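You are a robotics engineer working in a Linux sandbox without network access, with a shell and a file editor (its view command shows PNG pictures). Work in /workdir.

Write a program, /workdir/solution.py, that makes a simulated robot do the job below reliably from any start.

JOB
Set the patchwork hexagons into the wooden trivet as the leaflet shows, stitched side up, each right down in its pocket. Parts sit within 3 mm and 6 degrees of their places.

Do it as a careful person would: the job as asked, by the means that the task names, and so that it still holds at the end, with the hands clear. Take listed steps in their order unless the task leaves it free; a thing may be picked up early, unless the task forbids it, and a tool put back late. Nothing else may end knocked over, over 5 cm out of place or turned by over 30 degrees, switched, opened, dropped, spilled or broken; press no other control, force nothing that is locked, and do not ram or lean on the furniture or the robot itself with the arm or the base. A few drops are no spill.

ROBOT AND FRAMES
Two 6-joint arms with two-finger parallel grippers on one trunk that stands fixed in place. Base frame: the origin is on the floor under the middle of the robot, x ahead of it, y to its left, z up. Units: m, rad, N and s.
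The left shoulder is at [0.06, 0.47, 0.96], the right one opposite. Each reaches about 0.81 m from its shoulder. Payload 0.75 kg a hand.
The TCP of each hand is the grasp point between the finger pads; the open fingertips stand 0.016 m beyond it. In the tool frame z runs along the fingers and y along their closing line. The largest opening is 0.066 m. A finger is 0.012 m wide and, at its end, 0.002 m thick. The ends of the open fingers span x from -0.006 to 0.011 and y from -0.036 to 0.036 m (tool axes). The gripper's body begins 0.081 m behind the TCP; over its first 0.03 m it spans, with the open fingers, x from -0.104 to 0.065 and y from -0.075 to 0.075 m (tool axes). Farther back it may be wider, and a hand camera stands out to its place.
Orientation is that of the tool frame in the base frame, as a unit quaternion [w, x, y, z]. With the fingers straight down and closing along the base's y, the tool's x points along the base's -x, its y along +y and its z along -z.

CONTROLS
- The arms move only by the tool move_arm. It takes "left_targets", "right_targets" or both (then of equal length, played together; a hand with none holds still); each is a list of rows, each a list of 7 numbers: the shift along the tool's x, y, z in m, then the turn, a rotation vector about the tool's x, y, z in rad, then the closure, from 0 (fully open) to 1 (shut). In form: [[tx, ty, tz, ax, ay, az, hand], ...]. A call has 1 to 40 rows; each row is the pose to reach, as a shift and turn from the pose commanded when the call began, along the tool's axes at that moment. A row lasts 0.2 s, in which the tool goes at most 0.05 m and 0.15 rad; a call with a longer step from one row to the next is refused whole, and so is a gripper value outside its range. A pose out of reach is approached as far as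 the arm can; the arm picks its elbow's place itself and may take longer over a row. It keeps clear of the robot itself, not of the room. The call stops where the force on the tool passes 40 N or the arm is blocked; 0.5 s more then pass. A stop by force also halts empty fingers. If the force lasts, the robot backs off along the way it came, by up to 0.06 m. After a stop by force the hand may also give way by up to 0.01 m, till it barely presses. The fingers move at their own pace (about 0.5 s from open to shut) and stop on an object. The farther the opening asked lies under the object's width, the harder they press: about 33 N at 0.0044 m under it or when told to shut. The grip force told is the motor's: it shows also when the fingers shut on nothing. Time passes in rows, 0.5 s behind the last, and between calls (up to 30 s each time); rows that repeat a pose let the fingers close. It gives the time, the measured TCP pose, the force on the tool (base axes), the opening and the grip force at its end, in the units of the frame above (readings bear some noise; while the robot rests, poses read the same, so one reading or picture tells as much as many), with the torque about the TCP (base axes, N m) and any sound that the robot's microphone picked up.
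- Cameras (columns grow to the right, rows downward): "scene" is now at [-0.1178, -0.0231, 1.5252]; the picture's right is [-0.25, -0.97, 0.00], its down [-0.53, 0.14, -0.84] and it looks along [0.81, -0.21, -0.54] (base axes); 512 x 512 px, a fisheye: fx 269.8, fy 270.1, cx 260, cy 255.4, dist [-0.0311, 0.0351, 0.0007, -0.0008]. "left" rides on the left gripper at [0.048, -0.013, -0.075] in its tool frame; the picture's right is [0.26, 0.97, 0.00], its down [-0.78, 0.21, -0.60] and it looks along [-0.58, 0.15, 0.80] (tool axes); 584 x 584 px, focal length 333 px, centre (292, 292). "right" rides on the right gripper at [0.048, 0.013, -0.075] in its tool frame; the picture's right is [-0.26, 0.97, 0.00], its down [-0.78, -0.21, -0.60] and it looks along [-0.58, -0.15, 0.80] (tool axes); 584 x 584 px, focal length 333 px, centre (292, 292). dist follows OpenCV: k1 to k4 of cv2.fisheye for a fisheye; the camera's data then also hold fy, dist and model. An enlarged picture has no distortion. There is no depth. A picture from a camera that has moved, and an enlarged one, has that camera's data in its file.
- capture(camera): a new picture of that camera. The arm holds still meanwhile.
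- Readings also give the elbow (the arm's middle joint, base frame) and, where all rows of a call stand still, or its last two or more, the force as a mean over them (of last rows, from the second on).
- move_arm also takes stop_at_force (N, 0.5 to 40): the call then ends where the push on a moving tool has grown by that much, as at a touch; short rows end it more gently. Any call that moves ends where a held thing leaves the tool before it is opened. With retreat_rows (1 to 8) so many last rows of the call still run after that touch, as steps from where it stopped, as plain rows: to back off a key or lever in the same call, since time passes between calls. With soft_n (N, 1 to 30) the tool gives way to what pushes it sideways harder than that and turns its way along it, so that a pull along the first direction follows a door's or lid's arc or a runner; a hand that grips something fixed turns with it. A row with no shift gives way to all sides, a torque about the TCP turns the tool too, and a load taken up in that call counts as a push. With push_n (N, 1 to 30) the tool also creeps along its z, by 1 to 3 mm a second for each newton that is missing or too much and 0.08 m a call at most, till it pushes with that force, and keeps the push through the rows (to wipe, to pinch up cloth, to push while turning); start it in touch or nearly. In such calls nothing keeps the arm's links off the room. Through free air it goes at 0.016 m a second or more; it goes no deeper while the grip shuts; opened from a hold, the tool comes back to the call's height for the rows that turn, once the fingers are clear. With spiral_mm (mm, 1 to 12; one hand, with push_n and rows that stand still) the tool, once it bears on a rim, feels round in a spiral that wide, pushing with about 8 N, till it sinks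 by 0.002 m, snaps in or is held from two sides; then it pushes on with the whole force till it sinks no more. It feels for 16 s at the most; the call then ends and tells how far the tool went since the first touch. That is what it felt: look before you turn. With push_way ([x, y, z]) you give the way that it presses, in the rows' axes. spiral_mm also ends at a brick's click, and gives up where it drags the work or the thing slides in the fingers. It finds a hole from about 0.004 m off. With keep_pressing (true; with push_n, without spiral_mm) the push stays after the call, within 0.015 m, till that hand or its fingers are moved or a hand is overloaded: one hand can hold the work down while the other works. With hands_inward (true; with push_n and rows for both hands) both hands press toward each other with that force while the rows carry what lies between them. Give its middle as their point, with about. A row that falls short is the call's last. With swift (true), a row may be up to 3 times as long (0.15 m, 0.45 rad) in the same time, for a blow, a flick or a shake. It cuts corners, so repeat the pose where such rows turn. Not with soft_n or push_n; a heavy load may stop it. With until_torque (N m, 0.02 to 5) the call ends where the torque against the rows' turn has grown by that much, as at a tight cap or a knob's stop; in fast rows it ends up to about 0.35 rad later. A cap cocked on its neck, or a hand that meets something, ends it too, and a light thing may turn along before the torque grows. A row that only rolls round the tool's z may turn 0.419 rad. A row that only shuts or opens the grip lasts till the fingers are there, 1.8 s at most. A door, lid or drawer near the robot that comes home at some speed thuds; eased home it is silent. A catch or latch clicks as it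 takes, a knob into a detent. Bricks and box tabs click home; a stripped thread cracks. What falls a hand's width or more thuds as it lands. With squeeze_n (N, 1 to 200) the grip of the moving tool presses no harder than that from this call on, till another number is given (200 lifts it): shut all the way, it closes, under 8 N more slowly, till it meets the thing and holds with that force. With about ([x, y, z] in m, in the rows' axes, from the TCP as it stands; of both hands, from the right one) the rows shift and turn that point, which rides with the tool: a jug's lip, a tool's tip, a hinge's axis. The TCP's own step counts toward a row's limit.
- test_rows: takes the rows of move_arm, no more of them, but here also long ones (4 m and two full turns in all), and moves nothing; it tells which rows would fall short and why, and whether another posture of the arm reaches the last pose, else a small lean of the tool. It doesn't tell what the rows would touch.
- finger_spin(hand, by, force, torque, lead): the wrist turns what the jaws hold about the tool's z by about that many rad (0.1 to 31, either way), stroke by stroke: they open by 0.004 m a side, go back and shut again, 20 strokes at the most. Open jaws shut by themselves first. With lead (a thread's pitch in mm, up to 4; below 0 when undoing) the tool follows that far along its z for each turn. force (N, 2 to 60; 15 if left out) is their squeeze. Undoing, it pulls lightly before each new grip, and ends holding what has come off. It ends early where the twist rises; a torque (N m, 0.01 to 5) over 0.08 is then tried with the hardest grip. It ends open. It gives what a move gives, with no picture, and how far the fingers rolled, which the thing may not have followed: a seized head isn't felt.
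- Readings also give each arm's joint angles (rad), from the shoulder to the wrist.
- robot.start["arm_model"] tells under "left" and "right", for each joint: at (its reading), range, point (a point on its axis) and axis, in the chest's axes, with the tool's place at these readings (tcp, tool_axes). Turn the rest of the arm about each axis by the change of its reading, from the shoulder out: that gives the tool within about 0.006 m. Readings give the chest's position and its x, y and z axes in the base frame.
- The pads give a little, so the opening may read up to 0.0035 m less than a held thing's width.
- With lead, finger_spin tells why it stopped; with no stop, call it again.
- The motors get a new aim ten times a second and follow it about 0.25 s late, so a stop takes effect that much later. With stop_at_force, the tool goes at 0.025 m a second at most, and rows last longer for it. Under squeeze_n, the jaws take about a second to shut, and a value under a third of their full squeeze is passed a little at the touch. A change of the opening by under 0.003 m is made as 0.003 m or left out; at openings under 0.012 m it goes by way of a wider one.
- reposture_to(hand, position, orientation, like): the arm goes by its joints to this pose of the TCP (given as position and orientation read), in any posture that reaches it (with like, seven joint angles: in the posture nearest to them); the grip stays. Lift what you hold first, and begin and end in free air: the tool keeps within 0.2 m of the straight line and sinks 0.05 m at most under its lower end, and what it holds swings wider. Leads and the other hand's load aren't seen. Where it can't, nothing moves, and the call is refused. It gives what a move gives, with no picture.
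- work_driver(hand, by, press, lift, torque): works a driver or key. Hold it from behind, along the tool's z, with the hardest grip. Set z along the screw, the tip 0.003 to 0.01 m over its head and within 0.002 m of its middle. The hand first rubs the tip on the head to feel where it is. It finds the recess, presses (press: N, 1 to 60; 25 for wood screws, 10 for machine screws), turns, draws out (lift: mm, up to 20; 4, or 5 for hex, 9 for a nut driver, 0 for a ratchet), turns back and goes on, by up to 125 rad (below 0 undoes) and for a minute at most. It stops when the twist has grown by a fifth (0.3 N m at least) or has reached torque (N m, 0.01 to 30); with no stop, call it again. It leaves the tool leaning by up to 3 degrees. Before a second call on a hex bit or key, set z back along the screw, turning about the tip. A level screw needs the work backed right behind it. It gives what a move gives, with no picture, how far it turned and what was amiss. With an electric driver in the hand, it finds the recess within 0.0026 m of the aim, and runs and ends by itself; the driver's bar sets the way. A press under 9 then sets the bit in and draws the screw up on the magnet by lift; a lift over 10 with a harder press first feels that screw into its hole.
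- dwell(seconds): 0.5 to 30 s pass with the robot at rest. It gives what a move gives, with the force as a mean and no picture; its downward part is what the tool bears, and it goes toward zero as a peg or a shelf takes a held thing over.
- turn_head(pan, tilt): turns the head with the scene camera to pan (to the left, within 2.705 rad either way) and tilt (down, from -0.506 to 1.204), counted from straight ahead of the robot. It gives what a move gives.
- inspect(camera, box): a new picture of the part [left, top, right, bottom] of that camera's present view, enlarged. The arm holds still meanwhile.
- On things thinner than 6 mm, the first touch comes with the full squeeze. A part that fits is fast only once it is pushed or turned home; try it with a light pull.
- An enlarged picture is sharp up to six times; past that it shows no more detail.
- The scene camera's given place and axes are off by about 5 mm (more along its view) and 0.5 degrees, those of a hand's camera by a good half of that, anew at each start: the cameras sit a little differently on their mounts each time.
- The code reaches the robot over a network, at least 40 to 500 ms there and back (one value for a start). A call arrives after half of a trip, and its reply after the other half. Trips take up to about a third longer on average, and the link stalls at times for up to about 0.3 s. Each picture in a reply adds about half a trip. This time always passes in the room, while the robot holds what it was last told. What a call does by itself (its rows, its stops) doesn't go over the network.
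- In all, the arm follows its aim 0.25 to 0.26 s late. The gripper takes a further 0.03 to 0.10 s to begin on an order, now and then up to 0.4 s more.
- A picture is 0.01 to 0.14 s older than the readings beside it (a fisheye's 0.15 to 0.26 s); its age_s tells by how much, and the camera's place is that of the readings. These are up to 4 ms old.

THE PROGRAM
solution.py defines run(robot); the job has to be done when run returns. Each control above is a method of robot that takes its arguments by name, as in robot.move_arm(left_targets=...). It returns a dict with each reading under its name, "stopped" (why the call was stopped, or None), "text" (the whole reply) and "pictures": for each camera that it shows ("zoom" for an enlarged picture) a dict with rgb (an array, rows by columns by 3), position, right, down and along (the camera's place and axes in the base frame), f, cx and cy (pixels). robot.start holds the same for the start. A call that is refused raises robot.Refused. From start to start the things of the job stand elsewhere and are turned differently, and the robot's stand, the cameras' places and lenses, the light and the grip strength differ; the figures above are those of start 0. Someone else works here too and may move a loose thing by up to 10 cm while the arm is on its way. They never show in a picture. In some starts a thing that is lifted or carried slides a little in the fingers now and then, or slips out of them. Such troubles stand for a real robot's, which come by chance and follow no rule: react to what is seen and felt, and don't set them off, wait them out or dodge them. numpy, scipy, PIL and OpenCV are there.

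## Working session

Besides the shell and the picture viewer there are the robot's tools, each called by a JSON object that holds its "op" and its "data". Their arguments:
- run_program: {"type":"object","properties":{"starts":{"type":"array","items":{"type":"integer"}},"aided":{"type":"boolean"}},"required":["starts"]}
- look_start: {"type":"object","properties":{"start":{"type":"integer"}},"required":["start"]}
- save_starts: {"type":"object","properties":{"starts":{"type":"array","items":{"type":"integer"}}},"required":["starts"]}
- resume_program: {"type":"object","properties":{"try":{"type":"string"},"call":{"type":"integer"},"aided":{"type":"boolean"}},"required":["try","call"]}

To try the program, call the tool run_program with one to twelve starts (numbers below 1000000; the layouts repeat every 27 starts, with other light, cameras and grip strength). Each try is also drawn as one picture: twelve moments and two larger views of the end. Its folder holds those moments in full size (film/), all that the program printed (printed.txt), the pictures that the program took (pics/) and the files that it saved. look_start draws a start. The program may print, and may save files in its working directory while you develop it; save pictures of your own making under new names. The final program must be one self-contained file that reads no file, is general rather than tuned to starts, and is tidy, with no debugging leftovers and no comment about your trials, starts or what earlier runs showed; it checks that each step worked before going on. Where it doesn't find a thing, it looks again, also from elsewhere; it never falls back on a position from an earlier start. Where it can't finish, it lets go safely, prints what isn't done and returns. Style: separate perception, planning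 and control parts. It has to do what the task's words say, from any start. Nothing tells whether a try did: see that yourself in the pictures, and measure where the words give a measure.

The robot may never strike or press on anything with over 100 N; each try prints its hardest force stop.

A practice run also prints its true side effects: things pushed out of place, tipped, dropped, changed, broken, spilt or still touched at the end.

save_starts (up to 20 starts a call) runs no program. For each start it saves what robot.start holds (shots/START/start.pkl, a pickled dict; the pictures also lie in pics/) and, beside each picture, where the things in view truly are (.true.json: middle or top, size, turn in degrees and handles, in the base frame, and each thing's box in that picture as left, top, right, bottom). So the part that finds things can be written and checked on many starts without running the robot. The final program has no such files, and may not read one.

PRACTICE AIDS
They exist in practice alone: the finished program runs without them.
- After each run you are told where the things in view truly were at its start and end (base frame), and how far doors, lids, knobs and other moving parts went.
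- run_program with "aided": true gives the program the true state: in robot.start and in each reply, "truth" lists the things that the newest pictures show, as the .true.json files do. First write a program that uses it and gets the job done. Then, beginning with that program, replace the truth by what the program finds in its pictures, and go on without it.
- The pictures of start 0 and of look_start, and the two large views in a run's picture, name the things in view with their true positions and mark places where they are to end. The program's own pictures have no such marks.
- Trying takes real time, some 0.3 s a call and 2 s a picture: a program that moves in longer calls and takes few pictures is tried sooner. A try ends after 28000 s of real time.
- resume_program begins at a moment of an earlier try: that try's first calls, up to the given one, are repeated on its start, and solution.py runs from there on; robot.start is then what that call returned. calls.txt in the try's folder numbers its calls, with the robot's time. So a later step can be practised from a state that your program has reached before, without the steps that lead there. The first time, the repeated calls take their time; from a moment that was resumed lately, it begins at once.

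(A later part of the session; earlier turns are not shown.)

```bash
cd /workdir && wc -l src/*.py && cat src/a_geometry.py src/b_vision.py
```

```text
  137 src/a_geometry.py
  224 src/b_vision.py
  235 src/c_scene.py
  196 src/d_planning.py
  157 src/e_control.py
  293 src/f_job.py
 1242 total
"""Set the patchwork hexagons into the wooden trivet, in the leaflet's order.

The head camera surveys the table. Each hexagon is then taken and set with a leaning hand whose camera
looks down on it; models of the hexagons and the trivet are fitted to its pictures to steer the hand.
"""
import itertools

import cv2
import numpy as np
from scipy.spatial.transform import Rotation

# ======================================================================================================
# What is known of the things and of the hand (m, rad)
# ======================================================================================================

TABLE_Z, BOARD_Z, TRIVET_Z = 0.740, 0.748, 0.765      # heights of the three tops
TRIVET_RADIUS = 0.125
PITCH, POCKET_WIDTH, POCKET_DEPTH = 0.0502, 0.0472, 0.007
PIECE_WIDTH, PIECE_HEIGHT, PIECE_BEVEL, STITCH_RING = 0.046, 0.017, 0.0015, 0.0187

# The leaflet's steps: a colour and its pockets (pitches toward the handle, columns to the left).
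LEAFLET = [("yellow", [(0.5, 0), (-0.5, 0)]),
           ("red", [(0, 1), (0, -1)]),
           ("pink", [(1.5, 0), (-1.5, 0)]),
           ("blue", [(1, 1), (1, -1), (-1, 1), (-1, -1)]),
           ("green", [(0.5, 2), (0.5, -2), (-0.5, 2), (-0.5, -2)])]
COLOUR_OF = {pocket: colour for colour, pockets in LEAFLET for pocket in pockets}
COLOURS = [colour for colour, _ in LEAFLET]

# A finger in the tool frame, y counted from its pad: the two corners and the thickness of its tip, and the
# directions of the edges that run back from there.
FINGER_TOE, FINGER_HEEL, FINGER_TIP = np.array([0.0083, 0, 0.0161]), np.array([-0.0013, 0, 0.0161]), 0.0026
FINGER_BACK, FINGER_BELLY = np.array([0.2063, 0.4202, -1]), np.array([-0.3549, 0.0973, -1])
FULL_OPENING, GRASP_OPENING, RELEASE_OPENING = 0.066, 0.060, 0.050
GRIP_DEPTH = 0.007                                    # of the fingertips under a held hexagon's top
SQUEEZE = 18.0                                        # N

SIXTH = np.pi / 3
UP = np.array([0.0, 0.0, 1.0])
FLATS = np.array([[np.cos(k * SIXTH), np.sin(k * SIXTH), 0.0] for k in range(6)])


# ======================================================================================================
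# Geometry. A pose is a 4 x 4 matrix. A hexagon's frame lies in the middle of its top, x across two flats.
# ======================================================================================================

def turn(vector):
    return cv2.Rodrigues(np.asarray(vector, float))[0]


def turn_vector(rotation):
    return Rotation.from_matrix(rotation).as_rotvec()


def pose(position=(0, 0, 0), rotation=np.eye(3)):
    matrix = np.eye(4)
    matrix[:3, :3], matrix[:3, 3] = rotation, position
    return matrix


def level_pose(x, y, z, yaw):
    return pose([x, y, z], turn(UP * yaw))


def inverse(frame):
    return pose(-frame[:3, :3].T @ frame[:3, 3], frame[:3, :3].T)


def carry(frame, points):
    return np.asarray(points, float) @ frame[:3, :3].T + frame[:3, 3]


def shifted(frame, x, y, z):
    """The frame moved along its own axes."""
    return frame @ pose([x, y, z])


def nudged(frame, step):
    """The frame shifted by step[:3] and turned about its own origin by step[3:], in the outer axes."""
    return pose(frame[:3, 3] + step[:3], turn(step[3:]) @ frame[:3, :3])


def difference(frame, other):
    """The step that nudges other onto frame."""
    return np.r_[frame[:3, 3] - other[:3, 3], turn_vector(frame[:3, :3] @ other[:3, :3].T)]


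def raised(frame, height):
    return pose(frame[:3, 3] + UP * height, frame[:3, :3])


def yaw_of(frame):
    return np.arctan2(frame[1, 0] - frame[0, 1], frame[0, 0] + frame[1, 1])


def tilt_of(frame):
    return np.arccos(np.clip(frame[2, 2], -1, 1))


def distance(frame, other):
    """Distance of two frames as seen from above."""
    return np.linalg.norm(frame[:2, 3] - other[:2, 3])


def spun(frame, sixths):
    return frame @ level_pose(0, 0, 0, sixths * SIXTH)


def spun_like(frame, other):
    """Of a hexagon's six equal frames, the one nearest to other."""
    return spun(frame, round(yaw_of(inverse(frame) @ other) / SIXTH))


def unit(vectors):
    return vectors / np.maximum(np.linalg.norm(vectors, axis=-1, keepdims=True), 1e-12)


def ramp(values, low, high):
    return np.clip((values - low) / (high - low), 0, 1)


def hexagon(width, z=0.0):
    return (FLATS + np.roll(FLATS, -1, axis=0)) * width / 3 + UP * z


def pocket_middle(pocket):
    return np.array([pocket[0] * PITCH, pocket[1] * PITCH * np.sin(SIXTH), 0.0])


def seat(trivet, pocket):
    """Pose of a hexagon that sits right down in this pocket."""
    return trivet @ pose(pocket_middle(pocket) + UP * (PIECE_HEIGHT - POCKET_DEPTH))


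PIECE_CORNERS = np.vstack([hexagon(PIECE_WIDTH - 2 * PIECE_BEVEL), hexagon(PIECE_WIDTH, -PIECE_BEVEL),
                           hexagon(PIECE_WIDTH, PIECE_BEVEL - PIECE_HEIGHT),
                           hexagon(PIECE_WIDTH - 2 * PIECE_BEVEL, -PIECE_HEIGHT)])


# ======================================================================================================
# Perception: pictures, and models fitted to their edges
# ======================================================================================================

def chroma(rgb):
    """log(red / green) and log(blue / green): the same in light and in shade."""
    logs = np.log(rgb + 4.0)
    return logs[..., 0] - logs[..., 1], logs[..., 2] - logs[..., 1]


LIKENESS = {
    "yellow": lambda a, b: ramp(-b - 1.6 * np.abs(a), 0.2, 0.45),
    "red": lambda a, b: ramp(a, 0.4, 0.7) * ramp(b + 0.15 * a, -0.12, 0.04),
    "pink": lambda a, b: ramp(b - 0.14 * a, -0.005, 0.03) * ramp(a + 0.4 * b, 0.035, 0.09) * ramp(a, 0.75, 0.55),
    "blue": lambda a, b: ramp(b, 0.12, 0.3) * ramp(-a, 0.03, 0.15),
    "green": lambda a, b: ramp(np.minimum(-a, -b), 0.1, 0.3),
    "wood": lambda a, b: ramp(a, 0.1, 0.25) * ramp(-b, 0.04, 0.14),
    "floor": lambda a, b: ramp(-b - a, -0.1, 0.06) * ramp(-b, 0.04, 0.12) * ramp(b + 1.6 * np.abs(a), -0.4, -0.25)
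                          * ramp(a, -0.06, 0.0),
    "board": lambda a, b: ramp(np.hypot(a, b), 0.12, 0.06),
}


class Picture:
    """A pinhole picture, white-balanced by the given gains, with its camera's pose."""

    def __init__(self, data, gains=(1, 1, 1)):
        axes = Rotation.from_matrix(np.c_[data["right"], data["down"], data["along"]]).as_matrix()
        self.pose = pose(data["position"], axes)
        self.f, self.centre = data["f"], np.array([data["cx"], data["cy"]]) - 0.5
        self.raw = np.asarray(data["rgb"], np.float32)
        self.balance(gains)

    def balance(self, gains):
        self.rgb = cv2.GaussianBlur(self.raw, (0, 0), 0.7) * np.float32(gains)
        self.maps = {}

    @property
    def eye(self):
        return self.pose[:3, 3]

    def project(self, points):
        local = (points - self.eye) @ self.pose[:3, :3]
        return self.centre + self.f * local[..., :2] / np.maximum(local[..., 2:], 1e-3)

    def contains(self, pixels, margin=3):
        return ((pixels > margin) & (pixels < np.array(self.raw.shape[1::-1]) - 1 - margin)).all(-1)

    def pixels_per_metre(self, point):
        return self.f / max((point - self.eye) @ self.pose[:3, 2], 0.02)

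    def likeness(self, kind):
        """For each pixel, from 0 to 1, how much it looks like that material."""
        if kind not in self.maps:
            brightness = self.rgb.max(-1)
            if kind == "finger":
                self.maps[kind] = ramp(brightness, 125, 70) * ramp(brightness - self.rgb.min(-1), 40, 20)
            else:
                self.maps[kind] = LIKENESS[kind](*chroma(self.rgb)) * ramp(brightness, 25, 55)
        return self.maps[kind]

    @staticmethod
    def sample(image, pixels):
        return cv2.remap(image, pixels.astype(np.float32), None, cv2.INTER_LINEAR)


def peak(scores, values):
    """Per row, the index of the best score, refined by the parabola through the values there."""
    best, rows = scores[:, 1:-1].argmax(1) + 1, np.arange(len(scores))
    before, here, after = values[rows, best - 1], values[rows, best], values[rows, best + 1]
    shift = 0.5 * (before - after) / np.minimum(before - 2 * here + after, -1e-6)
    return best + np.clip(shift, -1, 1), scores[rows, best]


def find_marks(picture, points, tangents, outward, kind, reach):
    """Search across a model's lines, up to reach pixels away, for the border of a material or for stitches.

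    Returns for each point the line's normal in the picture, the pixel found and its clarity from 0 to 1.
    """
    pixels = picture.project(points)
    along = unit(picture.project(points + 1e-4 * tangents) - pixels)
    normals = along[:, ::-1] * [1, -1]
    normals *= np.where(((picture.project(points + 1e-4 * outward) - pixels) * normals).sum(1) < 0, -1, 1)[:, None]
    steps = np.arange(-2 * np.ceil(reach) - 6, 2 * np.ceil(reach) + 7) / 2
    line = pixels[:, None] + steps[:, None] * normals[:, None]
    lines = [line + side * along[:, None] for side in (-1.2, 0, 1.2)]
    colour = sum(picture.sample(picture.rgb, each) for each in lines) / 3
    light = colour.mean(-1)[:, 5:-5] + 40
    if kind == "stitch":
        white = colour.min(-1)
        values = white[:, 5:-5] - (white[:, :-10] + white[:, 10:]) / 2
        scores = (white[:, 5:-5] - np.maximum(white[:, :-10], white[:, 10:])) / light / 0.06
    else:
        values = np.linalg.norm(colour[:, 6:-4] - colour[:, 4:-6], axis=-1)
        share = sum(picture.sample(picture.likeness(kind), each) for each in lines) / 3
        scores = np.sqrt(values / light / 0.08) * (share[:, :-10] - share[:, 10:])
    steps = steps[5:-5]
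    crest = np.ones_like(values, bool)
    crest[:, 1:-1] = (values[:, 1:-1] >= values[:, :-2]) & (values[:, 1:-1] >= values[:, 2:])
    index, clarity = peak(np.maximum(scores, 0) * crest * np.exp(-0.5 * (steps / reach) ** 2), values)
    return normals, pixels + (steps[0] + index / 2)[:, None] * normals, ramp(clarity, 0.15, 0.8)


def behind_pieces(points, eye, pieces, margin=0.0005):
    """Which points are hidden from the eye by one of the hexagons at these poses."""
    hidden = np.zeros(len(points), bool)
    faces = np.vstack([FLATS, UP, -UP])
    limits = np.r_[np.full(6, PIECE_WIDTH / 2 + margin), margin, PIECE_HEIGHT]
    for piece in pieces:
        back = inverse(piece)
        start = carry(back, points) @ faces.T - limits
        slope = faces @ carry(back, eye) - limits - start
        crossing = -start / np.where(np.abs(slope) < 1e-9, 1e-9, slope)
        enter = np.where(slope < 0, crossing, 0).max(1)
        hidden |= enter < np.where(slope >= 0, crossing, 1).min(1)
    return hidden


def piece_lines(picture, piece, colour):
    """Points on a hexagon's outline and stitches: a list of (points, tangents, outward, kind)."""
    corners = carry(piece, PIECE_CORNERS)
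    hull = corners[cv2.convexHull(picture.project(corners).astype(np.float32), returnPoints=False)[:, 0]]
    points, tangents = [], []
    for start, end in zip(hull, np.roll(hull, -1, axis=0)):
        count = int(np.linalg.norm(end - start) / 0.003)
        points += [start + (end - start) * (k + 1) / (count + 1) for k in range(count)]
        tangents += [end - start] * count
    points = np.array(points)
    outline = (points, unit(np.array(tangents)), unit(points - corners.mean(0)), colour)
    outward = np.repeat(FLATS, 4, axis=0)
    tangents = np.cross(UP, outward)
    dashes = (outward + tangents * np.tile([-1.5, -0.5, 0.5, 1.5], 6)[:, None] * 0.289) * STITCH_RING
    return [outline, (carry(piece, dashes), tangents @ piece[:3, :3].T, outward @ piece[:3, :3].T, "stitch")]


def trivet_lines(picture, trivet, filled):
    """Points on the borders of the empty pockets' floors and on the trivet's outline."""
    eye = carry(inverse(trivet), picture.eye)
    lines = []
    empty = [pocket for pocket in COLOUR_OF if pocket not in filled]
    if empty:
        outward = np.tile(np.repeat(FLATS, 4, axis=0), (len(empty), 1))
        tangents = np.cross(UP, outward)
        points = (np.repeat([pocket_middle(pocket) for pocket in empty], 24, axis=0) + outward * POCKET_WIDTH / 2
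                  + tangents * np.tile([-0.008, -0.003, 0.003, 0.008], 6 * len(empty))[:, None])
        slant = ((points - eye) * outward).sum(1) / eye[2]
        points[slant > 0, 2] = -POCKET_DEPTH
        clear = (slant < 0.03) | (slant > 0.3)        # a wall seen edge-on runs together with its rim
        lines.append((points[clear], tangents[clear], outward[clear], "floor"))
    angles = np.radians(np.arange(15, 346, 2.0))
    outward = np.c_[np.cos(angles), np.sin(angles), 0 * angles]
    points = outward * TRIVET_RADIUS
    points[((eye - points) * outward).sum(1) > 0, 2] = BOARD_Z - TRIVET_Z
    lines.append((points, np.cross(UP, outward), outward, "wood"))
    axes = trivet[:3, :3].T
    return [(carry(trivet, points), tangents @ axes, outward @ axes, kind) for points, tangents, outward, kind in lines]


def shown(picture, lines, hidden=None):
    """The lines without their points outside the picture or, by the function hidden, out of sight."""
    kept = []
    for points, tangents, outward, kind in lines:
        keep = picture.contains(picture.project(points))
        if hidden is not None:
            keep &= ~hidden(points)
        if keep.any():
            kept.append((points[keep], tangents[keep], outward[keep], kind))
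    return kept


def merged(lines):
    """The same lines with one entry for each kind."""
    kinds = dict.fromkeys(line[3] for line in lines)
    return [(*(np.vstack([line[part] for line in lines if line[3] == kind]) for part in range(3)), kind) for kind in kinds]


class Fit:
    """A pose, and how well the picture confirms each visible point of the model there, by kind of line."""

    def __init__(self, frame, marks):
        self.pose, self.marks = frame, marks
        self.score = self.share(*marks, least=40)

    def share(self, *kinds, least=1):
        marks = [mark for kind in kinds for mark in self.marks.get(kind, [])]
        return sum(marks) / max(len(marks), least)


def fit_model(picture, lines_at, guess, spread, reach, prior=None):
    """Move a model from the guess till its lines lie on those of the picture.

    lines_at(pose) gives the visible lines, spread how far the pose may lie from the prior (three shifts and
    three turns, in the prior's axes), and reach how far away lines are sought at first (m).
    """
    prior = guess if prior is None else prior
    to_prior = np.kron(np.eye(2), prior[:3, :3].T) / np.array(spread)[:, None]
    stiffness = to_prior.T @ to_prior
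    frame, scale = guess, picture.pixels_per_metre(guess[:3, 3])
    reach, reaches = max(reach * scale, 2.0), []
    while reach > 2.0:
        reaches.append(reach)
        reach *= 0.72
    for reach in reaches + [2.0, 2.0]:
        lines = [line for line in lines_at(frame) if line[3] != "stitch" or reach < max(0.003 * scale, 2.1)]
        if not lines:
            return Fit(frame, {})
        points = np.vstack([line[0] for line in lines])
        normals, found, clarity = map(np.concatenate, zip(*(find_marks(picture, *line, reach) for line in lines)))
        own = carry(inverse(frame), points)
        for _ in range(3):
            points = carry(frame, own)
            misses = ((found - picture.project(points)) * normals).sum(1)
            local = (points - picture.eye) @ picture.pose[:3, :3]
            pull = np.c_[normals, -(normals * local[:, :2]).sum(1) / local[:, 2]] * picture.f / local[:, 2:]
            pull = pull @ picture.pose[:3, :3].T
            jacobian = np.c_[pull, np.cross(points - frame[:3, 3], pull)]
            noise = 0.3 * reach
            weights = clarity / (1 + (misses / noise) ** 2) / (1.5 * noise) ** 2
            frame = nudged(frame, np.linalg.solve(jacobian.T @ (jacobian * weights[:, None]) + stiffness,
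                                                  jacobian.T @ (weights * misses) + stiffness @ difference(prior, frame)))
    marks = np.split(clarity * np.exp(-0.5 * (misses / 0.9) ** 2), np.cumsum([len(line[0]) for line in lines]))
    return Fit(frame, {line[3]: mark for line, mark in zip(lines, marks)})
```

```bash
cd /workdir && cat src/c_scene.py
```

```text
# ======================================================================================================
# Perception: finding the trivet, the hexagons and the fingers
# ======================================================================================================

CELL = 0.002                                          # of the maps that show a picture from above


def ground_grid(middle, half, height):
    """Points of a level square, as rows along x by columns along y."""
    steps = np.arange(-half, half + CELL / 2, CELL)
    x, y = np.meshgrid(middle[0] + steps, middle[1] + steps, indexing="ij")
    return np.stack([x, y, np.full_like(x, height)], -1)


def ring_mean(view, inner, outer):
    """For each cell of a map, the mean of the cells between these distances from it."""
    steps = np.arange(-round(outer / CELL), round(outer / CELL) + 1) * CELL
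    radii = np.hypot(steps[:, None], steps)
    ring = np.float32((radii >= inner) & (radii <= outer))
    return cv2.filter2D(view, -1, ring / ring.sum(), borderType=cv2.BORDER_CONSTANT)


class ColourCast:
    """A camera's colour cast, taken from the grey parts board: the commonest pale thing on the table."""

    BINS = np.linspace(-0.4, 0.4, 161)

    def __init__(self):
        self.counts = np.zeros((160, 160))

    def gains(self, picture):
        pixels = picture.project(ground_grid([0.5, 0.05], 0.3, BOARD_Z)[::2, ::2])
        rgb = picture.sample(cv2.GaussianBlur(picture.raw, (0, 0), 1.5), pixels)[picture.contains(pixels)]
        if len(rgb):
            rgb = rgb[rgb.min(1) > 0.5 * np.percentile(rgb.mean(1), 90)]
            self.counts += np.histogram2d(*chroma(rgb), (self.BINS, self.BINS))[0]
        middles = (self.BINS[1:] + self.BINS[:-1]) / 2
        likely = (cv2.GaussianBlur(self.counts, (0, 0), 2.5) + 1e-9) * np.exp(-(middles[:, None] ** 2 + middles ** 2) / 0.04)
        red, blue = np.unravel_index(likely.argmax(), likely.shape)
        return np.exp(-np.array([middles[red], 0, middles[blue]]))


def best_fit(picture, lines_at, guesses, spread, reach, enough=np.inf):
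    """The best of the fits from these guesses; the first one that scores enough ends the search."""
    best = None
    for guess in guesses:
        fit = fit_model(picture, lines_at, guess, spread, reach)
        if best is None or fit.score > best.score:
            best = fit
        if best.score >= enough:
            break
    return best


def trivet_model(picture, filled, hidden=None):
    """The visible lines of the trivet and of the hexagons in it, as a function of its pose."""
    def lines_at(trivet):
        seats = [seat(trivet, pocket) for pocket in filled]
        lines = shown(picture, trivet_lines(picture, trivet, filled), lambda points: behind_pieces(points, picture.eye, seats))
        for pocket, piece in zip(filled, seats):
            others = [other for other in seats if 0.01 < distance(other, piece) < 0.06]
            lines += shown(picture, piece_lines(picture, piece, COLOUR_OF[pocket]),
                           lambda points: behind_pieces(points, picture.eye, others, -0.0005))
        return shown(picture, merged(lines), hidden)
    return lines_at


def piece_model(picture, colour, hidden=None):
    return lambda piece: shown(picture, piece_lines(picture, piece, colour), hidden)


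def find_trivet(picture, filled, last=None):
    """Find the trivet anywhere on the table: a round gap in the grey board, then the turn of its pockets."""
    grid = ground_grid([0.5, 0.0], 0.5, TRIVET_Z - 0.008)
    board = picture.sample(picture.likeness("board"), picture.project(grid))
    score = ring_mean(board, TRIVET_RADIUS + 0.008, TRIVET_RADIUS + 0.03) - 2 * ring_mean(board, 0, TRIVET_RADIUS - 0.005)
    x, y, _ = grid[np.unravel_index(score.argmax(), score.shape)]
    inlay = sum(picture.likeness(kind) for kind in ["floor"] + COLOURS)
    pockets = np.array([pocket_middle(pocket) + FLATS * 0.012 for pocket in COLOUR_OF])
    guesses = [level_pose(x, y, TRIVET_Z, yaw) for yaw in np.radians(np.arange(-90, 90, 6))]
    guesses.sort(key=lambda guess: -np.minimum(picture.sample(inlay, picture.project(carry(guess, pockets))), 1).mean())
    guesses = guesses[:3] if last is None else [level_pose(x, y, TRIVET_Z, yaw_of(last))] + guesses[:3]
    return best_fit(picture, trivet_model(picture, filled), guesses, [0.02, 0.02, 1e-4, 1e-3, 1e-3, 0.2], 0.008, enough=0.4)


def colour_spots(picture, colour, middle, half, seats):
    """Places within a level square where a patch of a hexagon's size has this colour, the seated ones apart."""
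    grid = ground_grid(middle, half, middle[2] - PIECE_HEIGHT / 2)
    view = picture.sample(picture.likeness(colour), picture.project(grid))
    tinted = view > 0.05
    view[tinted] *= ~behind_pieces(grid[tinted], picture.eye, seats, 0.002)
    score = ring_mean(view, 0, 0.024) - 0.8 * ring_mean(view, 0.038, 0.044)
    score = cv2.GaussianBlur(score, (0, 0), 2)
    peaks = (score > 0.22) & (score >= cv2.dilate(score, np.ones((17, 17), np.uint8)))
    return [grid[row, column] + UP * PIECE_HEIGHT / 2 for row, column in np.argwhere(peaks)]


def fit_level_piece(picture, colour, place, spread, hidden=None):
    guesses = [level_pose(*place, yaw) for yaw in np.radians([0, 20, 40])]
    return best_fit(picture, piece_model(picture, colour, hidden), guesses, spread, 0.005)


def fit_piece(picture, colour, guess, reach, hidden=None, level=False):
    """Fit a hexagon seen from close by. Unless it is known to lie level, try other tilts where the fit is poor."""
    tilts = [np.zeros(3)] + ([] if level else list(FLATS * 0.25))
    guesses = [guess @ pose(rotation=turn(tilt)) for tilt in tilts]
    spread = [0.02] * 3 + [0.04 if level else 0.2] * 2 + [0.2]
    return best_fit(picture, piece_model(picture, colour, hidden), guesses, spread, reach, enough=0.65)


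def seek_piece(picture, colour, guess, hidden, seats, level):
    """Fit the hexagon of this colour that lies nearest to the guess, whatever its turn; None if there is none."""
    places = colour_spots(picture, colour, guess[:3, 3], 0.08, seats)
    place = min(places, key=lambda place: np.linalg.norm(place - guess[:3, 3]), default=None)
    if place is None or np.linalg.norm(place - guess[:3, 3]) > 0.04:
        return None

    def covered(points):
        return hidden(points) | behind_pieces(points, picture.eye, seats, -0.0005)
    best = None
    for yaw in (0, SIXTH / 3, -SIXTH / 3):
        fit = fit_piece(picture, colour, pose(place, turn(UP * yaw) @ guess[:3, :3]), 0.008, covered, level)
        if best is None or fit.score > best.score:
            best = fit
        if best.score > 0.6:
            break
    return best if best.score > 0.25 else None


def seek_trivet(picture, filled, guess, hidden):
    """Fit the trivet as a hand sees it; None unless its outline and its pockets agree with the picture."""
    model = trivet_model(picture, filled, hidden)
    offsets = [(0, 0), (0.018, 0), (-0.018, 0), (0, 0.018), (0, -0.018)]
    guesses = [shifted(guess, x, y, 0) for x, y in offsets]
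    fit = best_fit(picture, model, [guess], [0.02] * 3 + [0.1] * 3, 0.004)
    if fit.score < 0.5:
        fit = max(fit, best_fit(picture, model, guesses, [0.02] * 3 + [0.1] * 3, 0.01, enough=0.5), key=lambda fit: fit.score)
    debug("tfit", sc=fit.score, **{kind[:2] if kind != "floor" else "fl": f"{fit.share(kind):.2f}/{len(marks)}" for kind, marks in fit.marks.items()})
    return fit if fit.score > 0.28 and (fit.share("wood") > 0.15 or len(fit.marks.get("wood", [])) < 12) else None


class HandCamera:
    """The camera on a gripper. Its place on its mount is measured from the fingers in its pictures."""

    def __init__(self, data, tool):
        self.given = self.mount = inverse(tool) @ Picture(data).pose
        self.cast, self.quality = ColourCast(), 0.0

    def picture(self, data, tool, opening):
        """The picture, placed by the arm's readings, and a function that tells which points the fingers hide."""
        picture = Picture(data)
        picture.balance(self.cast.gains(picture))
        if self.quality < 0.8 and opening > 0.055:
            self.calibrate(picture, opening)
        picture.pose = tool @ self.mount
        mask = np.zeros(picture.raw.shape[:2], np.uint8)
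        for mirror in ([1, 1, 1], [1, -1, 1]):
            back = FINGER_TOE + [0, FINGER_TIP, 0]
            outline = np.array([FINGER_HEEL, FINGER_TOE, back, back + 0.075 * FINGER_BACK, FINGER_HEEL + 0.09 * FINGER_BELLY])
            pixels = picture.project(carry(tool, (outline + [0, opening / 2, 0]) * mirror))
            cv2.fillPoly(mask, [np.int32(pixels.round())], 1)
        mask = cv2.dilate(mask, np.ones((9, 9), np.uint8))

        def hidden(points):
            columns, rows = np.clip(picture.project(points).round().astype(int), 0, len(mask) - 1).T
            return mask[rows, columns] > 0
        return picture, hidden

    def calibrate(self, picture, opening):
        lengths, shares = np.linspace(0.004, 0.04, 10)[:, None], np.linspace(0.2, 0.8, 5)[:, None]
        points = np.vstack([FINGER_TOE + [0, FINGER_TIP, 0] + lengths * FINGER_BACK, FINGER_HEEL + lengths * FINGER_BELLY,
                            FINGER_TOE + shares * (FINGER_HEEL - FINGER_TOE)]) + [0, opening / 2, 0]
        tangents = unit(np.repeat([FINGER_BACK, FINGER_BELLY, [1, 0, 0]], [10, 10, 5], axis=0))
        outward = unit(np.repeat([[0.5, 1, 0.5], [-1, -1, 0], [0, -1, 0.3]], [10, 10, 5], axis=0))
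        points, tangents, outward = (np.vstack([each, each * [1, -1, 1]]) for each in (points, tangents, outward))
        picture.pose = self.given
        fit = fit_model(picture, lambda hand: shown(picture, [(carry(hand, points), tangents, outward, "finger")]),
                        pose(), [0.004] * 3 + [0.004] * 3, 0.008)
        debug("mount", d=show6(difference(fit.pose, pose())), q=fit.score)
        if fit.score > max(self.quality, 0.4):
            self.mount, self.quality = inverse(fit.pose) @ self.given, fit.score


class Piece:
    """A loose hexagon; level tells that it lies well within the board."""

    def __init__(self, colour, frame, score=1.0, level=False):
        self.colour, self.pose, self.score, self.level = colour, frame, score, level


class World:
    """What the head camera sees: the trivet, the loose hexagons, and free spots on the board."""

    def __init__(self, picture, trivet, filled, decoys=()):
        self.trivet, self.filled, self.pieces = trivet, list(filled), []
        self.seats = [seat(trivet, pocket) for pocket in filled]
        for colour, pockets in LEAFLET:
            wanted = len(set(pockets) - set(filled))
            found = self.candidates(picture, colour) if wanted else []
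            found = [piece for piece in found if all(distance(piece.pose, decoy) > 0.02 for decoy in decoys)]
            self.pieces += sorted(found, key=lambda piece: -piece.score)[:wanted]
        grid = ground_grid(trivet[:2, 3], 0.26, BOARD_Z)
        board = picture.sample(picture.likeness("board"), picture.project(grid))
        free = (ring_mean(board, 0, 0.016) > 0.9) & (ring_mean(board, 0, 0.03) > 0.75)
        free &= np.linalg.norm(grid - trivet[:3, 3], axis=-1) > TRIVET_RADIUS + 0.036
        for piece in self.pieces:
            free &= np.linalg.norm(grid[..., :2] - piece.pose[:2, 3], axis=-1) > 0.064
        self.spots = grid[::7, ::7][free[::7, ::7]] + UP * PIECE_HEIGHT

    def on_trivet(self, piece):
        return distance(piece.pose, self.trivet) < TRIVET_RADIUS + 0.01

    def obstacles(self, *apart):
        """The poses of all hexagons but these."""
        return self.seats + [piece.pose for piece in self.pieces if piece not in apart]

    def candidates(self, picture, colour):
        """Patches of this colour, scored by how hexagonal they are and how bare the table is around them."""
        bare = np.maximum(picture.likeness("board"), picture.likeness("wood"))
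        found = []
        for place in colour_spots(picture, colour, [0.5, 0.0, BOARD_Z + PIECE_HEIGHT], 0.6, self.seats):
            if np.linalg.norm(place[:2] - self.trivet[:2, 3]) < TRIVET_RADIUS + 0.01:
                place = place + (picture.eye - place) * (TRIVET_Z - BOARD_Z) / (picture.eye - place)[2]
            if 0.15 < place[0] < 0.85:
                fit = fit_level_piece(picture, colour, place, [0.02, 0.02, 1e-3, 0.02, 0.02, 0.3],
                                      lambda points: behind_pieces(points, picture.eye, self.seats))
                around = carry(fit.pose, [hexagon(width, -PIECE_HEIGHT / 2) for width in (0.07, 0.08, 0.09)])
                around = picture.project(around)
                score = fit.share(colour) + 0.5 * picture.sample(bare, around).mean()
                level = picture.sample(picture.likeness("board"), around)[1:].min() > 0.4
                if fit.share(colour) > 0.2 and all(distance(fit.pose, other.pose) > 0.025 for other in found):
                    found.append(Piece(colour, fit.pose, score, level))
        return found
```

```bash
cd /workdir && cat src/d_planning.py
```

```text
# ======================================================================================================
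# Planning: the arms' kinematics, grips, and the choice of the next move
# ======================================================================================================

LEANS = np.radians([15, 22, 28, 33, 37, 40, 42, 44])  # of the fingers from the vertical; far pockets need much
MOST_STRAIN = 4.0
RELAY_COST = 1.5                                      # of setting a hexagon down on the way, to grip it anew

# Small turns by which a hand may miss a hexagon's own axes where that eases the arm: entering a pocket, taking.
POCKET_EASES = np.array([[0, 0, 0]] + [[size * np.cos(angle), size * np.sin(angle), yaw] for size in (0.04, 0.08)
                                       for angle in np.arange(8) * np.pi / 4 for yaw in (0, -0.02, 0.02)])
TAKE_EASES = np.array([[0, tilt, yaw] for tilt in (0, -0.05, 0.05, -0.1, 0.1) for yaw in (0, -0.06, 0.06)])


def eased_frames(eases):
    """The turns as poses, and their costs."""
    return np.array([pose(rotation=turn(ease)) for ease in eases]), np.abs(eases) @ [5, 5, 8]


class Chain:
    """An arm's kinematics: waist, shoulder, elbow, and a wrist of three joints that meet in one point.

    Joints that read mirrored on one arm are counted the same way round on both.
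    """

    MOVING = [0, 1, 3, 4, 5, 6]

    def __init__(self, start, side):
        model = start["arm_model"][side]
        shoulder, elbow, wrist = (np.array(model["point"][k]) for k in (1, 3, 5))
        self.base = pose(start["chest position"], np.transpose(start["chest axes"])) @ pose(shoulder)
        self.upper, self.fore, self.hand = np.linalg.norm([elbow - shoulder, wrist - elbow, model["tcp"] - wrist], axis=1)
        self.crook = np.arcsin((elbow - shoulder) @ np.cross(model["axis"][1], UP) / self.upper) - model["at"][1]
        mirror = np.sign(model["axis"][0][2])
        self.signs = np.array([mirror, 1, 1, mirror, 1, mirror])
        self.low, self.high = np.array(model["range"])[self.MOVING].T
        self.low[2] = self.crook + 0.09               # the elbow doesn't straighten any further
        self.sight = np.zeros(6)                      # from the trivet as the head sees it to where this arm finds it

    def tool(self, joints):
        waist, shoulder, elbow, twist, bend, roll = joints
        frame = self.base @ pose(rotation=turn([0, 0, waist]))
        for pitch, length in ((shoulder + self.crook, self.upper), (elbow - self.crook, self.fore)):
            frame = shifted(frame @ pose(rotation=turn([0, pitch, 0])), 0, 0, length)
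        wrist = turn([0, 0, twist]) @ turn([0, bend, 0]) @ turn([0, 0, roll])
        return shifted(frame @ pose(rotation=wrist), 0, 0, self.hand)

    def wrist(self, tools):
        """Bearing, horizontal distance and height of the wrist as seen from the shoulder."""
        x, y, z = np.moveaxis((inverse(self.base) @ tools @ [0, 0, -self.hand, 1])[..., :3], -1, 0)
        return np.array([np.arctan2(y, x), np.hypot(x, y), z])

    def joints(self, tools):
        """The joints for a pose of the tool, or for an array of poses; beyond reach, those of the stretched arm."""
        waist, out, up = self.wrist(tools)
        cosine = (out ** 2 + up ** 2 - self.upper ** 2 - self.fore ** 2) / (2 * self.upper * self.fore)
        fold = np.arccos(np.clip(cosine, -1, 1))
        slope = np.arctan2(out, up) - np.arctan2(self.fore * np.sin(fold), self.upper + self.fore * np.cos(fold))
        back = Rotation.from_euler("YZ", -np.c_[np.ravel(slope + fold), np.ravel(waist)]).as_matrix()
        rest = back.reshape(tools.shape[:-2] + (3, 3)) @ self.base[:3, :3].T @ tools[..., :3, :3]
        return np.stack([waist, slope - self.crook, fold + self.crook, np.arctan2(rest[..., 1, 2], rest[..., 0, 2]),
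                         np.arccos(np.clip(rest[..., 2, 2], -1, 1)), np.arctan2(rest[..., 2, 1], -rest[..., 2, 0])], -1)

    def strain(self, tools):
        """A cost that grows from 0 as joints near their ends or stand straight, or as the hand leans inward."""
        _, shoulder, elbow, twist, bend, roll = np.moveaxis(self.joints(tools), -1, 0)
        room = np.array([(self.high[1] + 0.02 - shoulder) / 0.08, (elbow - self.low[2] - 0.03) / 0.35,
                         (self.high[3] - abs(twist)) / 0.6, (bend - 0.12) / 0.4, (self.high[4] - bend) / 0.3,
                         (self.high[5] - abs(roll)) / 0.25, (abs(roll) - 0.6) / 0.8])
        return (np.maximum(1 - room, 0) ** 2 + 12 * np.maximum(0.3 - room, 0)).sum(0)

    def eased(self, frame, hold, eases):
        """A hexagon's frame, turned a little if holding it so would strain the arm."""
        turns, costs = eased_frames(eases)
        return frame @ turns[np.argmin(self.strain(frame @ turns @ hold) + costs)]

    def sweep(self, start, end):
        """Poses from start to end, round the waist, as a function of the share. What is held level stays level."""
        first, last = self.wrist(start), self.wrist(end)
        twist = turn_vector(turn(UP * (first[0] - last[0])) @ end[:3, :3] @ start[:3, :3].T)

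        def between(share):
            waist, out, up = first + share * (last - first)
            axes = turn(UP * (waist - first[0])) @ turn(share * twist) @ start[:3, :3]
            wrist = carry(self.base, [out * np.cos(waist), out * np.sin(waist), up])
            return shifted(pose(wrist, axes), 0, 0, self.hand)
        return between


def grip(lean, depth=GRIP_DEPTH):
    """The tool's pose in the frame of the hexagon that it holds by two flats, leaning toward the hexagon's y.

    The fingertips' heels lie by depth under the top. A strong lean is for reach, so they stop short of the middle.
    """
    sine, cosine = np.sin(lean), np.cos(lean)
    axes = np.array([[0, 1, 0], [cosine, 0, sine], [sine, 0, -cosine]])
    return pose([0, -0.001 - 0.005 * ramp(lean, 0.55, 0.75), -depth] - axes @ FINGER_HEEL, axes)


def crowding(tools, opening, pieces, trivet):
    """For an array of tool poses, a cost that grows from 0 as the hand nears these hexagons, the trivet or the table."""
    lengths = np.array([0.0, 0.008, 0.016, 0.03])[:, None]
    finger = np.vstack([FINGER_TOE + [0, FINGER_TIP, 0] + lengths * FINGER_BACK, FINGER_HEEL + lengths * FINGER_BELLY])
    body = np.array([[x, y, z] for x, z in ((-0.0966, -0.0853), (-0.1064, -0.1062), (-0.07, -0.1)) for y in (0, 0.021)])
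    half = np.vstack([finger + [0, opening / 2, 0], body])
    own, bulky = np.vstack([half, half * [1, -1, 1]]), np.tile(np.arange(len(half)) >= len(finger), 2)
    points = own @ np.swapaxes(tools[..., :3, :3], -1, -2) + tools[..., None, :3, 3]
    local = carry(inverse(trivet), points)
    gaps = np.minimum(points[..., 2] - np.where(bulky, BOARD_Z, TABLE_Z - 0.004),
                      np.maximum(np.hypot(local[..., 0], local[..., 1]) - TRIVET_RADIUS, local[..., 2]))
    for piece in pieces:
        local = carry(inverse(piece), points)
        gaps = np.minimum(gaps, np.maximum((local @ FLATS.T).max(-1) - PIECE_WIDTH / 2, local[..., 2]))
    gaps = (gaps - 0.006 * bulky).min(-1)
    return 0.6 * ramp(gaps, 0.005, 0.0) + 400 * np.maximum(-gaps, 0)


class Holds:
    """The best ways to hold a hexagon at one pose, for each arm, way round of its wrist, and grip.

    costs has these three axes; frame() gives the hexagon's frame that goes with an entry.
    """

    def __init__(self, chains, grips, frame, opening, others, trivet, eases=np.zeros((1, 3))):
        turns, turn_costs = eased_frames(eases)
        self.frames = np.array([spun(frame, sixths) for sixths in range(6)])
        tools = (self.frames[:, None] @ turns)[:, :, None] @ grips
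        near = [other for other in others if distance(other, frame) < 0.2]
        extra = crowding(tools[:, :1], opening, near, trivet) + turn_costs[:, None]
        costs = []
        for chain in chains.values():
            seen = nudged(frame, chain.sight * (distance(frame, trivet) < 0.2)) @ inverse(frame) @ tools
            strain = np.maximum(chain.strain(seen), chain.strain(pose(UP * 0.04) @ seen) - 0.5)
            cost = np.where(strain < MOST_STRAIN, strain + extra, np.inf)
            way = chain.joints(seen)[..., 5] > 0
            costs.append([np.where(way == each, cost, np.inf).min(1) for each in (False, True)])
        self.costs, self.choices = np.min(costs, axis=2), np.argmin(costs, axis=2)

    def frame(self, entry):
        return self.frames[self.choices[entry]]


class Move:
    """One hand takes a hexagon and sets it down: in a pocket or, with pocket None, on a free spot.

    hold is the tool's pose in the hexagon's frame, and source and goal are spun so that it applies to both.
    """

    def __init__(self, cost, side, hold, piece, source, goal, pocket):
        self.cost, self.side, self.hold, self.piece = cost, side, hold, piece
        self.source, self.goal, self.pocket = source, goal, pocket


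class Planner:
    def __init__(self, chains):
        self.chains, self.sides = chains, list(chains)
        self.grips = np.array([grip(lean) for lean in LEANS])
        self.lean_costs = ((LEANS - np.radians(30)) / np.radians(20)) ** 2

    def next_move(self, world, pieces, pockets):
        """The best move toward getting one of these hexagons into one of these pockets, or None."""
        takes = []
        for piece in pieces:
            holds = Holds(self.chains, self.grips, piece.pose, GRASP_OPENING, world.obstacles(piece), world.trivet, TAKE_EASES)
            takes.append((piece, holds.costs + self.lean_costs, holds.frame))
        return self.best_move(world, takes, self.grips, pockets)

    def onward_move(self, world, move, tool, pockets):
        """The best way on for the hexagon of a move, which the hand at this pose already holds."""
        costs = np.full((len(self.sides), 2, 1), np.inf)
        costs[self.sides.index(move.side), int(self.chains[move.side].joints(tool)[5] > 0)] = 0
        return self.best_move(world, [(move.piece, costs, lambda entry: move.source)], move.hold[None], pockets)

    def best_move(self, world, takes, grips, pockets):
        def moves_to(holds, pocket, further=0.0):
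            for piece, costs, source in takes:
                total = costs + holds.costs + further
                entry = np.unravel_index(total.argmin(), total.shape)
                yield Move(total[entry], self.sides[entry[0]], grips[entry[2]], piece, source(entry), holds.frame(entry), pocket)

        def pocket_holds(pocket, grips):
            goal = raised(seat(world.trivet, pocket), 0.004)
            return Holds(self.chains, grips, goal, PIECE_WIDTH, others, world.trivet, POCKET_EASES)

        others = world.obstacles(*(take[0] for take in takes))
        moves = [move for pocket in pockets for move in moves_to(pocket_holds(pocket, grips), pocket)]
        if min(move.cost for move in moves) > RELAY_COST:
            sets = np.min([pocket_holds(pocket, self.grips).costs for pocket in pockets], axis=0) + self.lean_costs
            for spot, yaw in itertools.product(world.spots, np.radians([0, 15, 30, 45])):
                relay = (level_pose(*spot, yaw), GRASP_OPENING, world.obstacles(), world.trivet)
                again = Holds(self.chains, self.grips, *relay)
                holds = again if grips is self.grips else Holds(self.chains, grips, *relay)
                moves += moves_to(holds, None, RELAY_COST + min((again.costs + sets).min(), 10 + again.costs.min()))
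        return min((move for move in moves if move.cost < np.inf), key=lambda move: move.cost, default=None)
```

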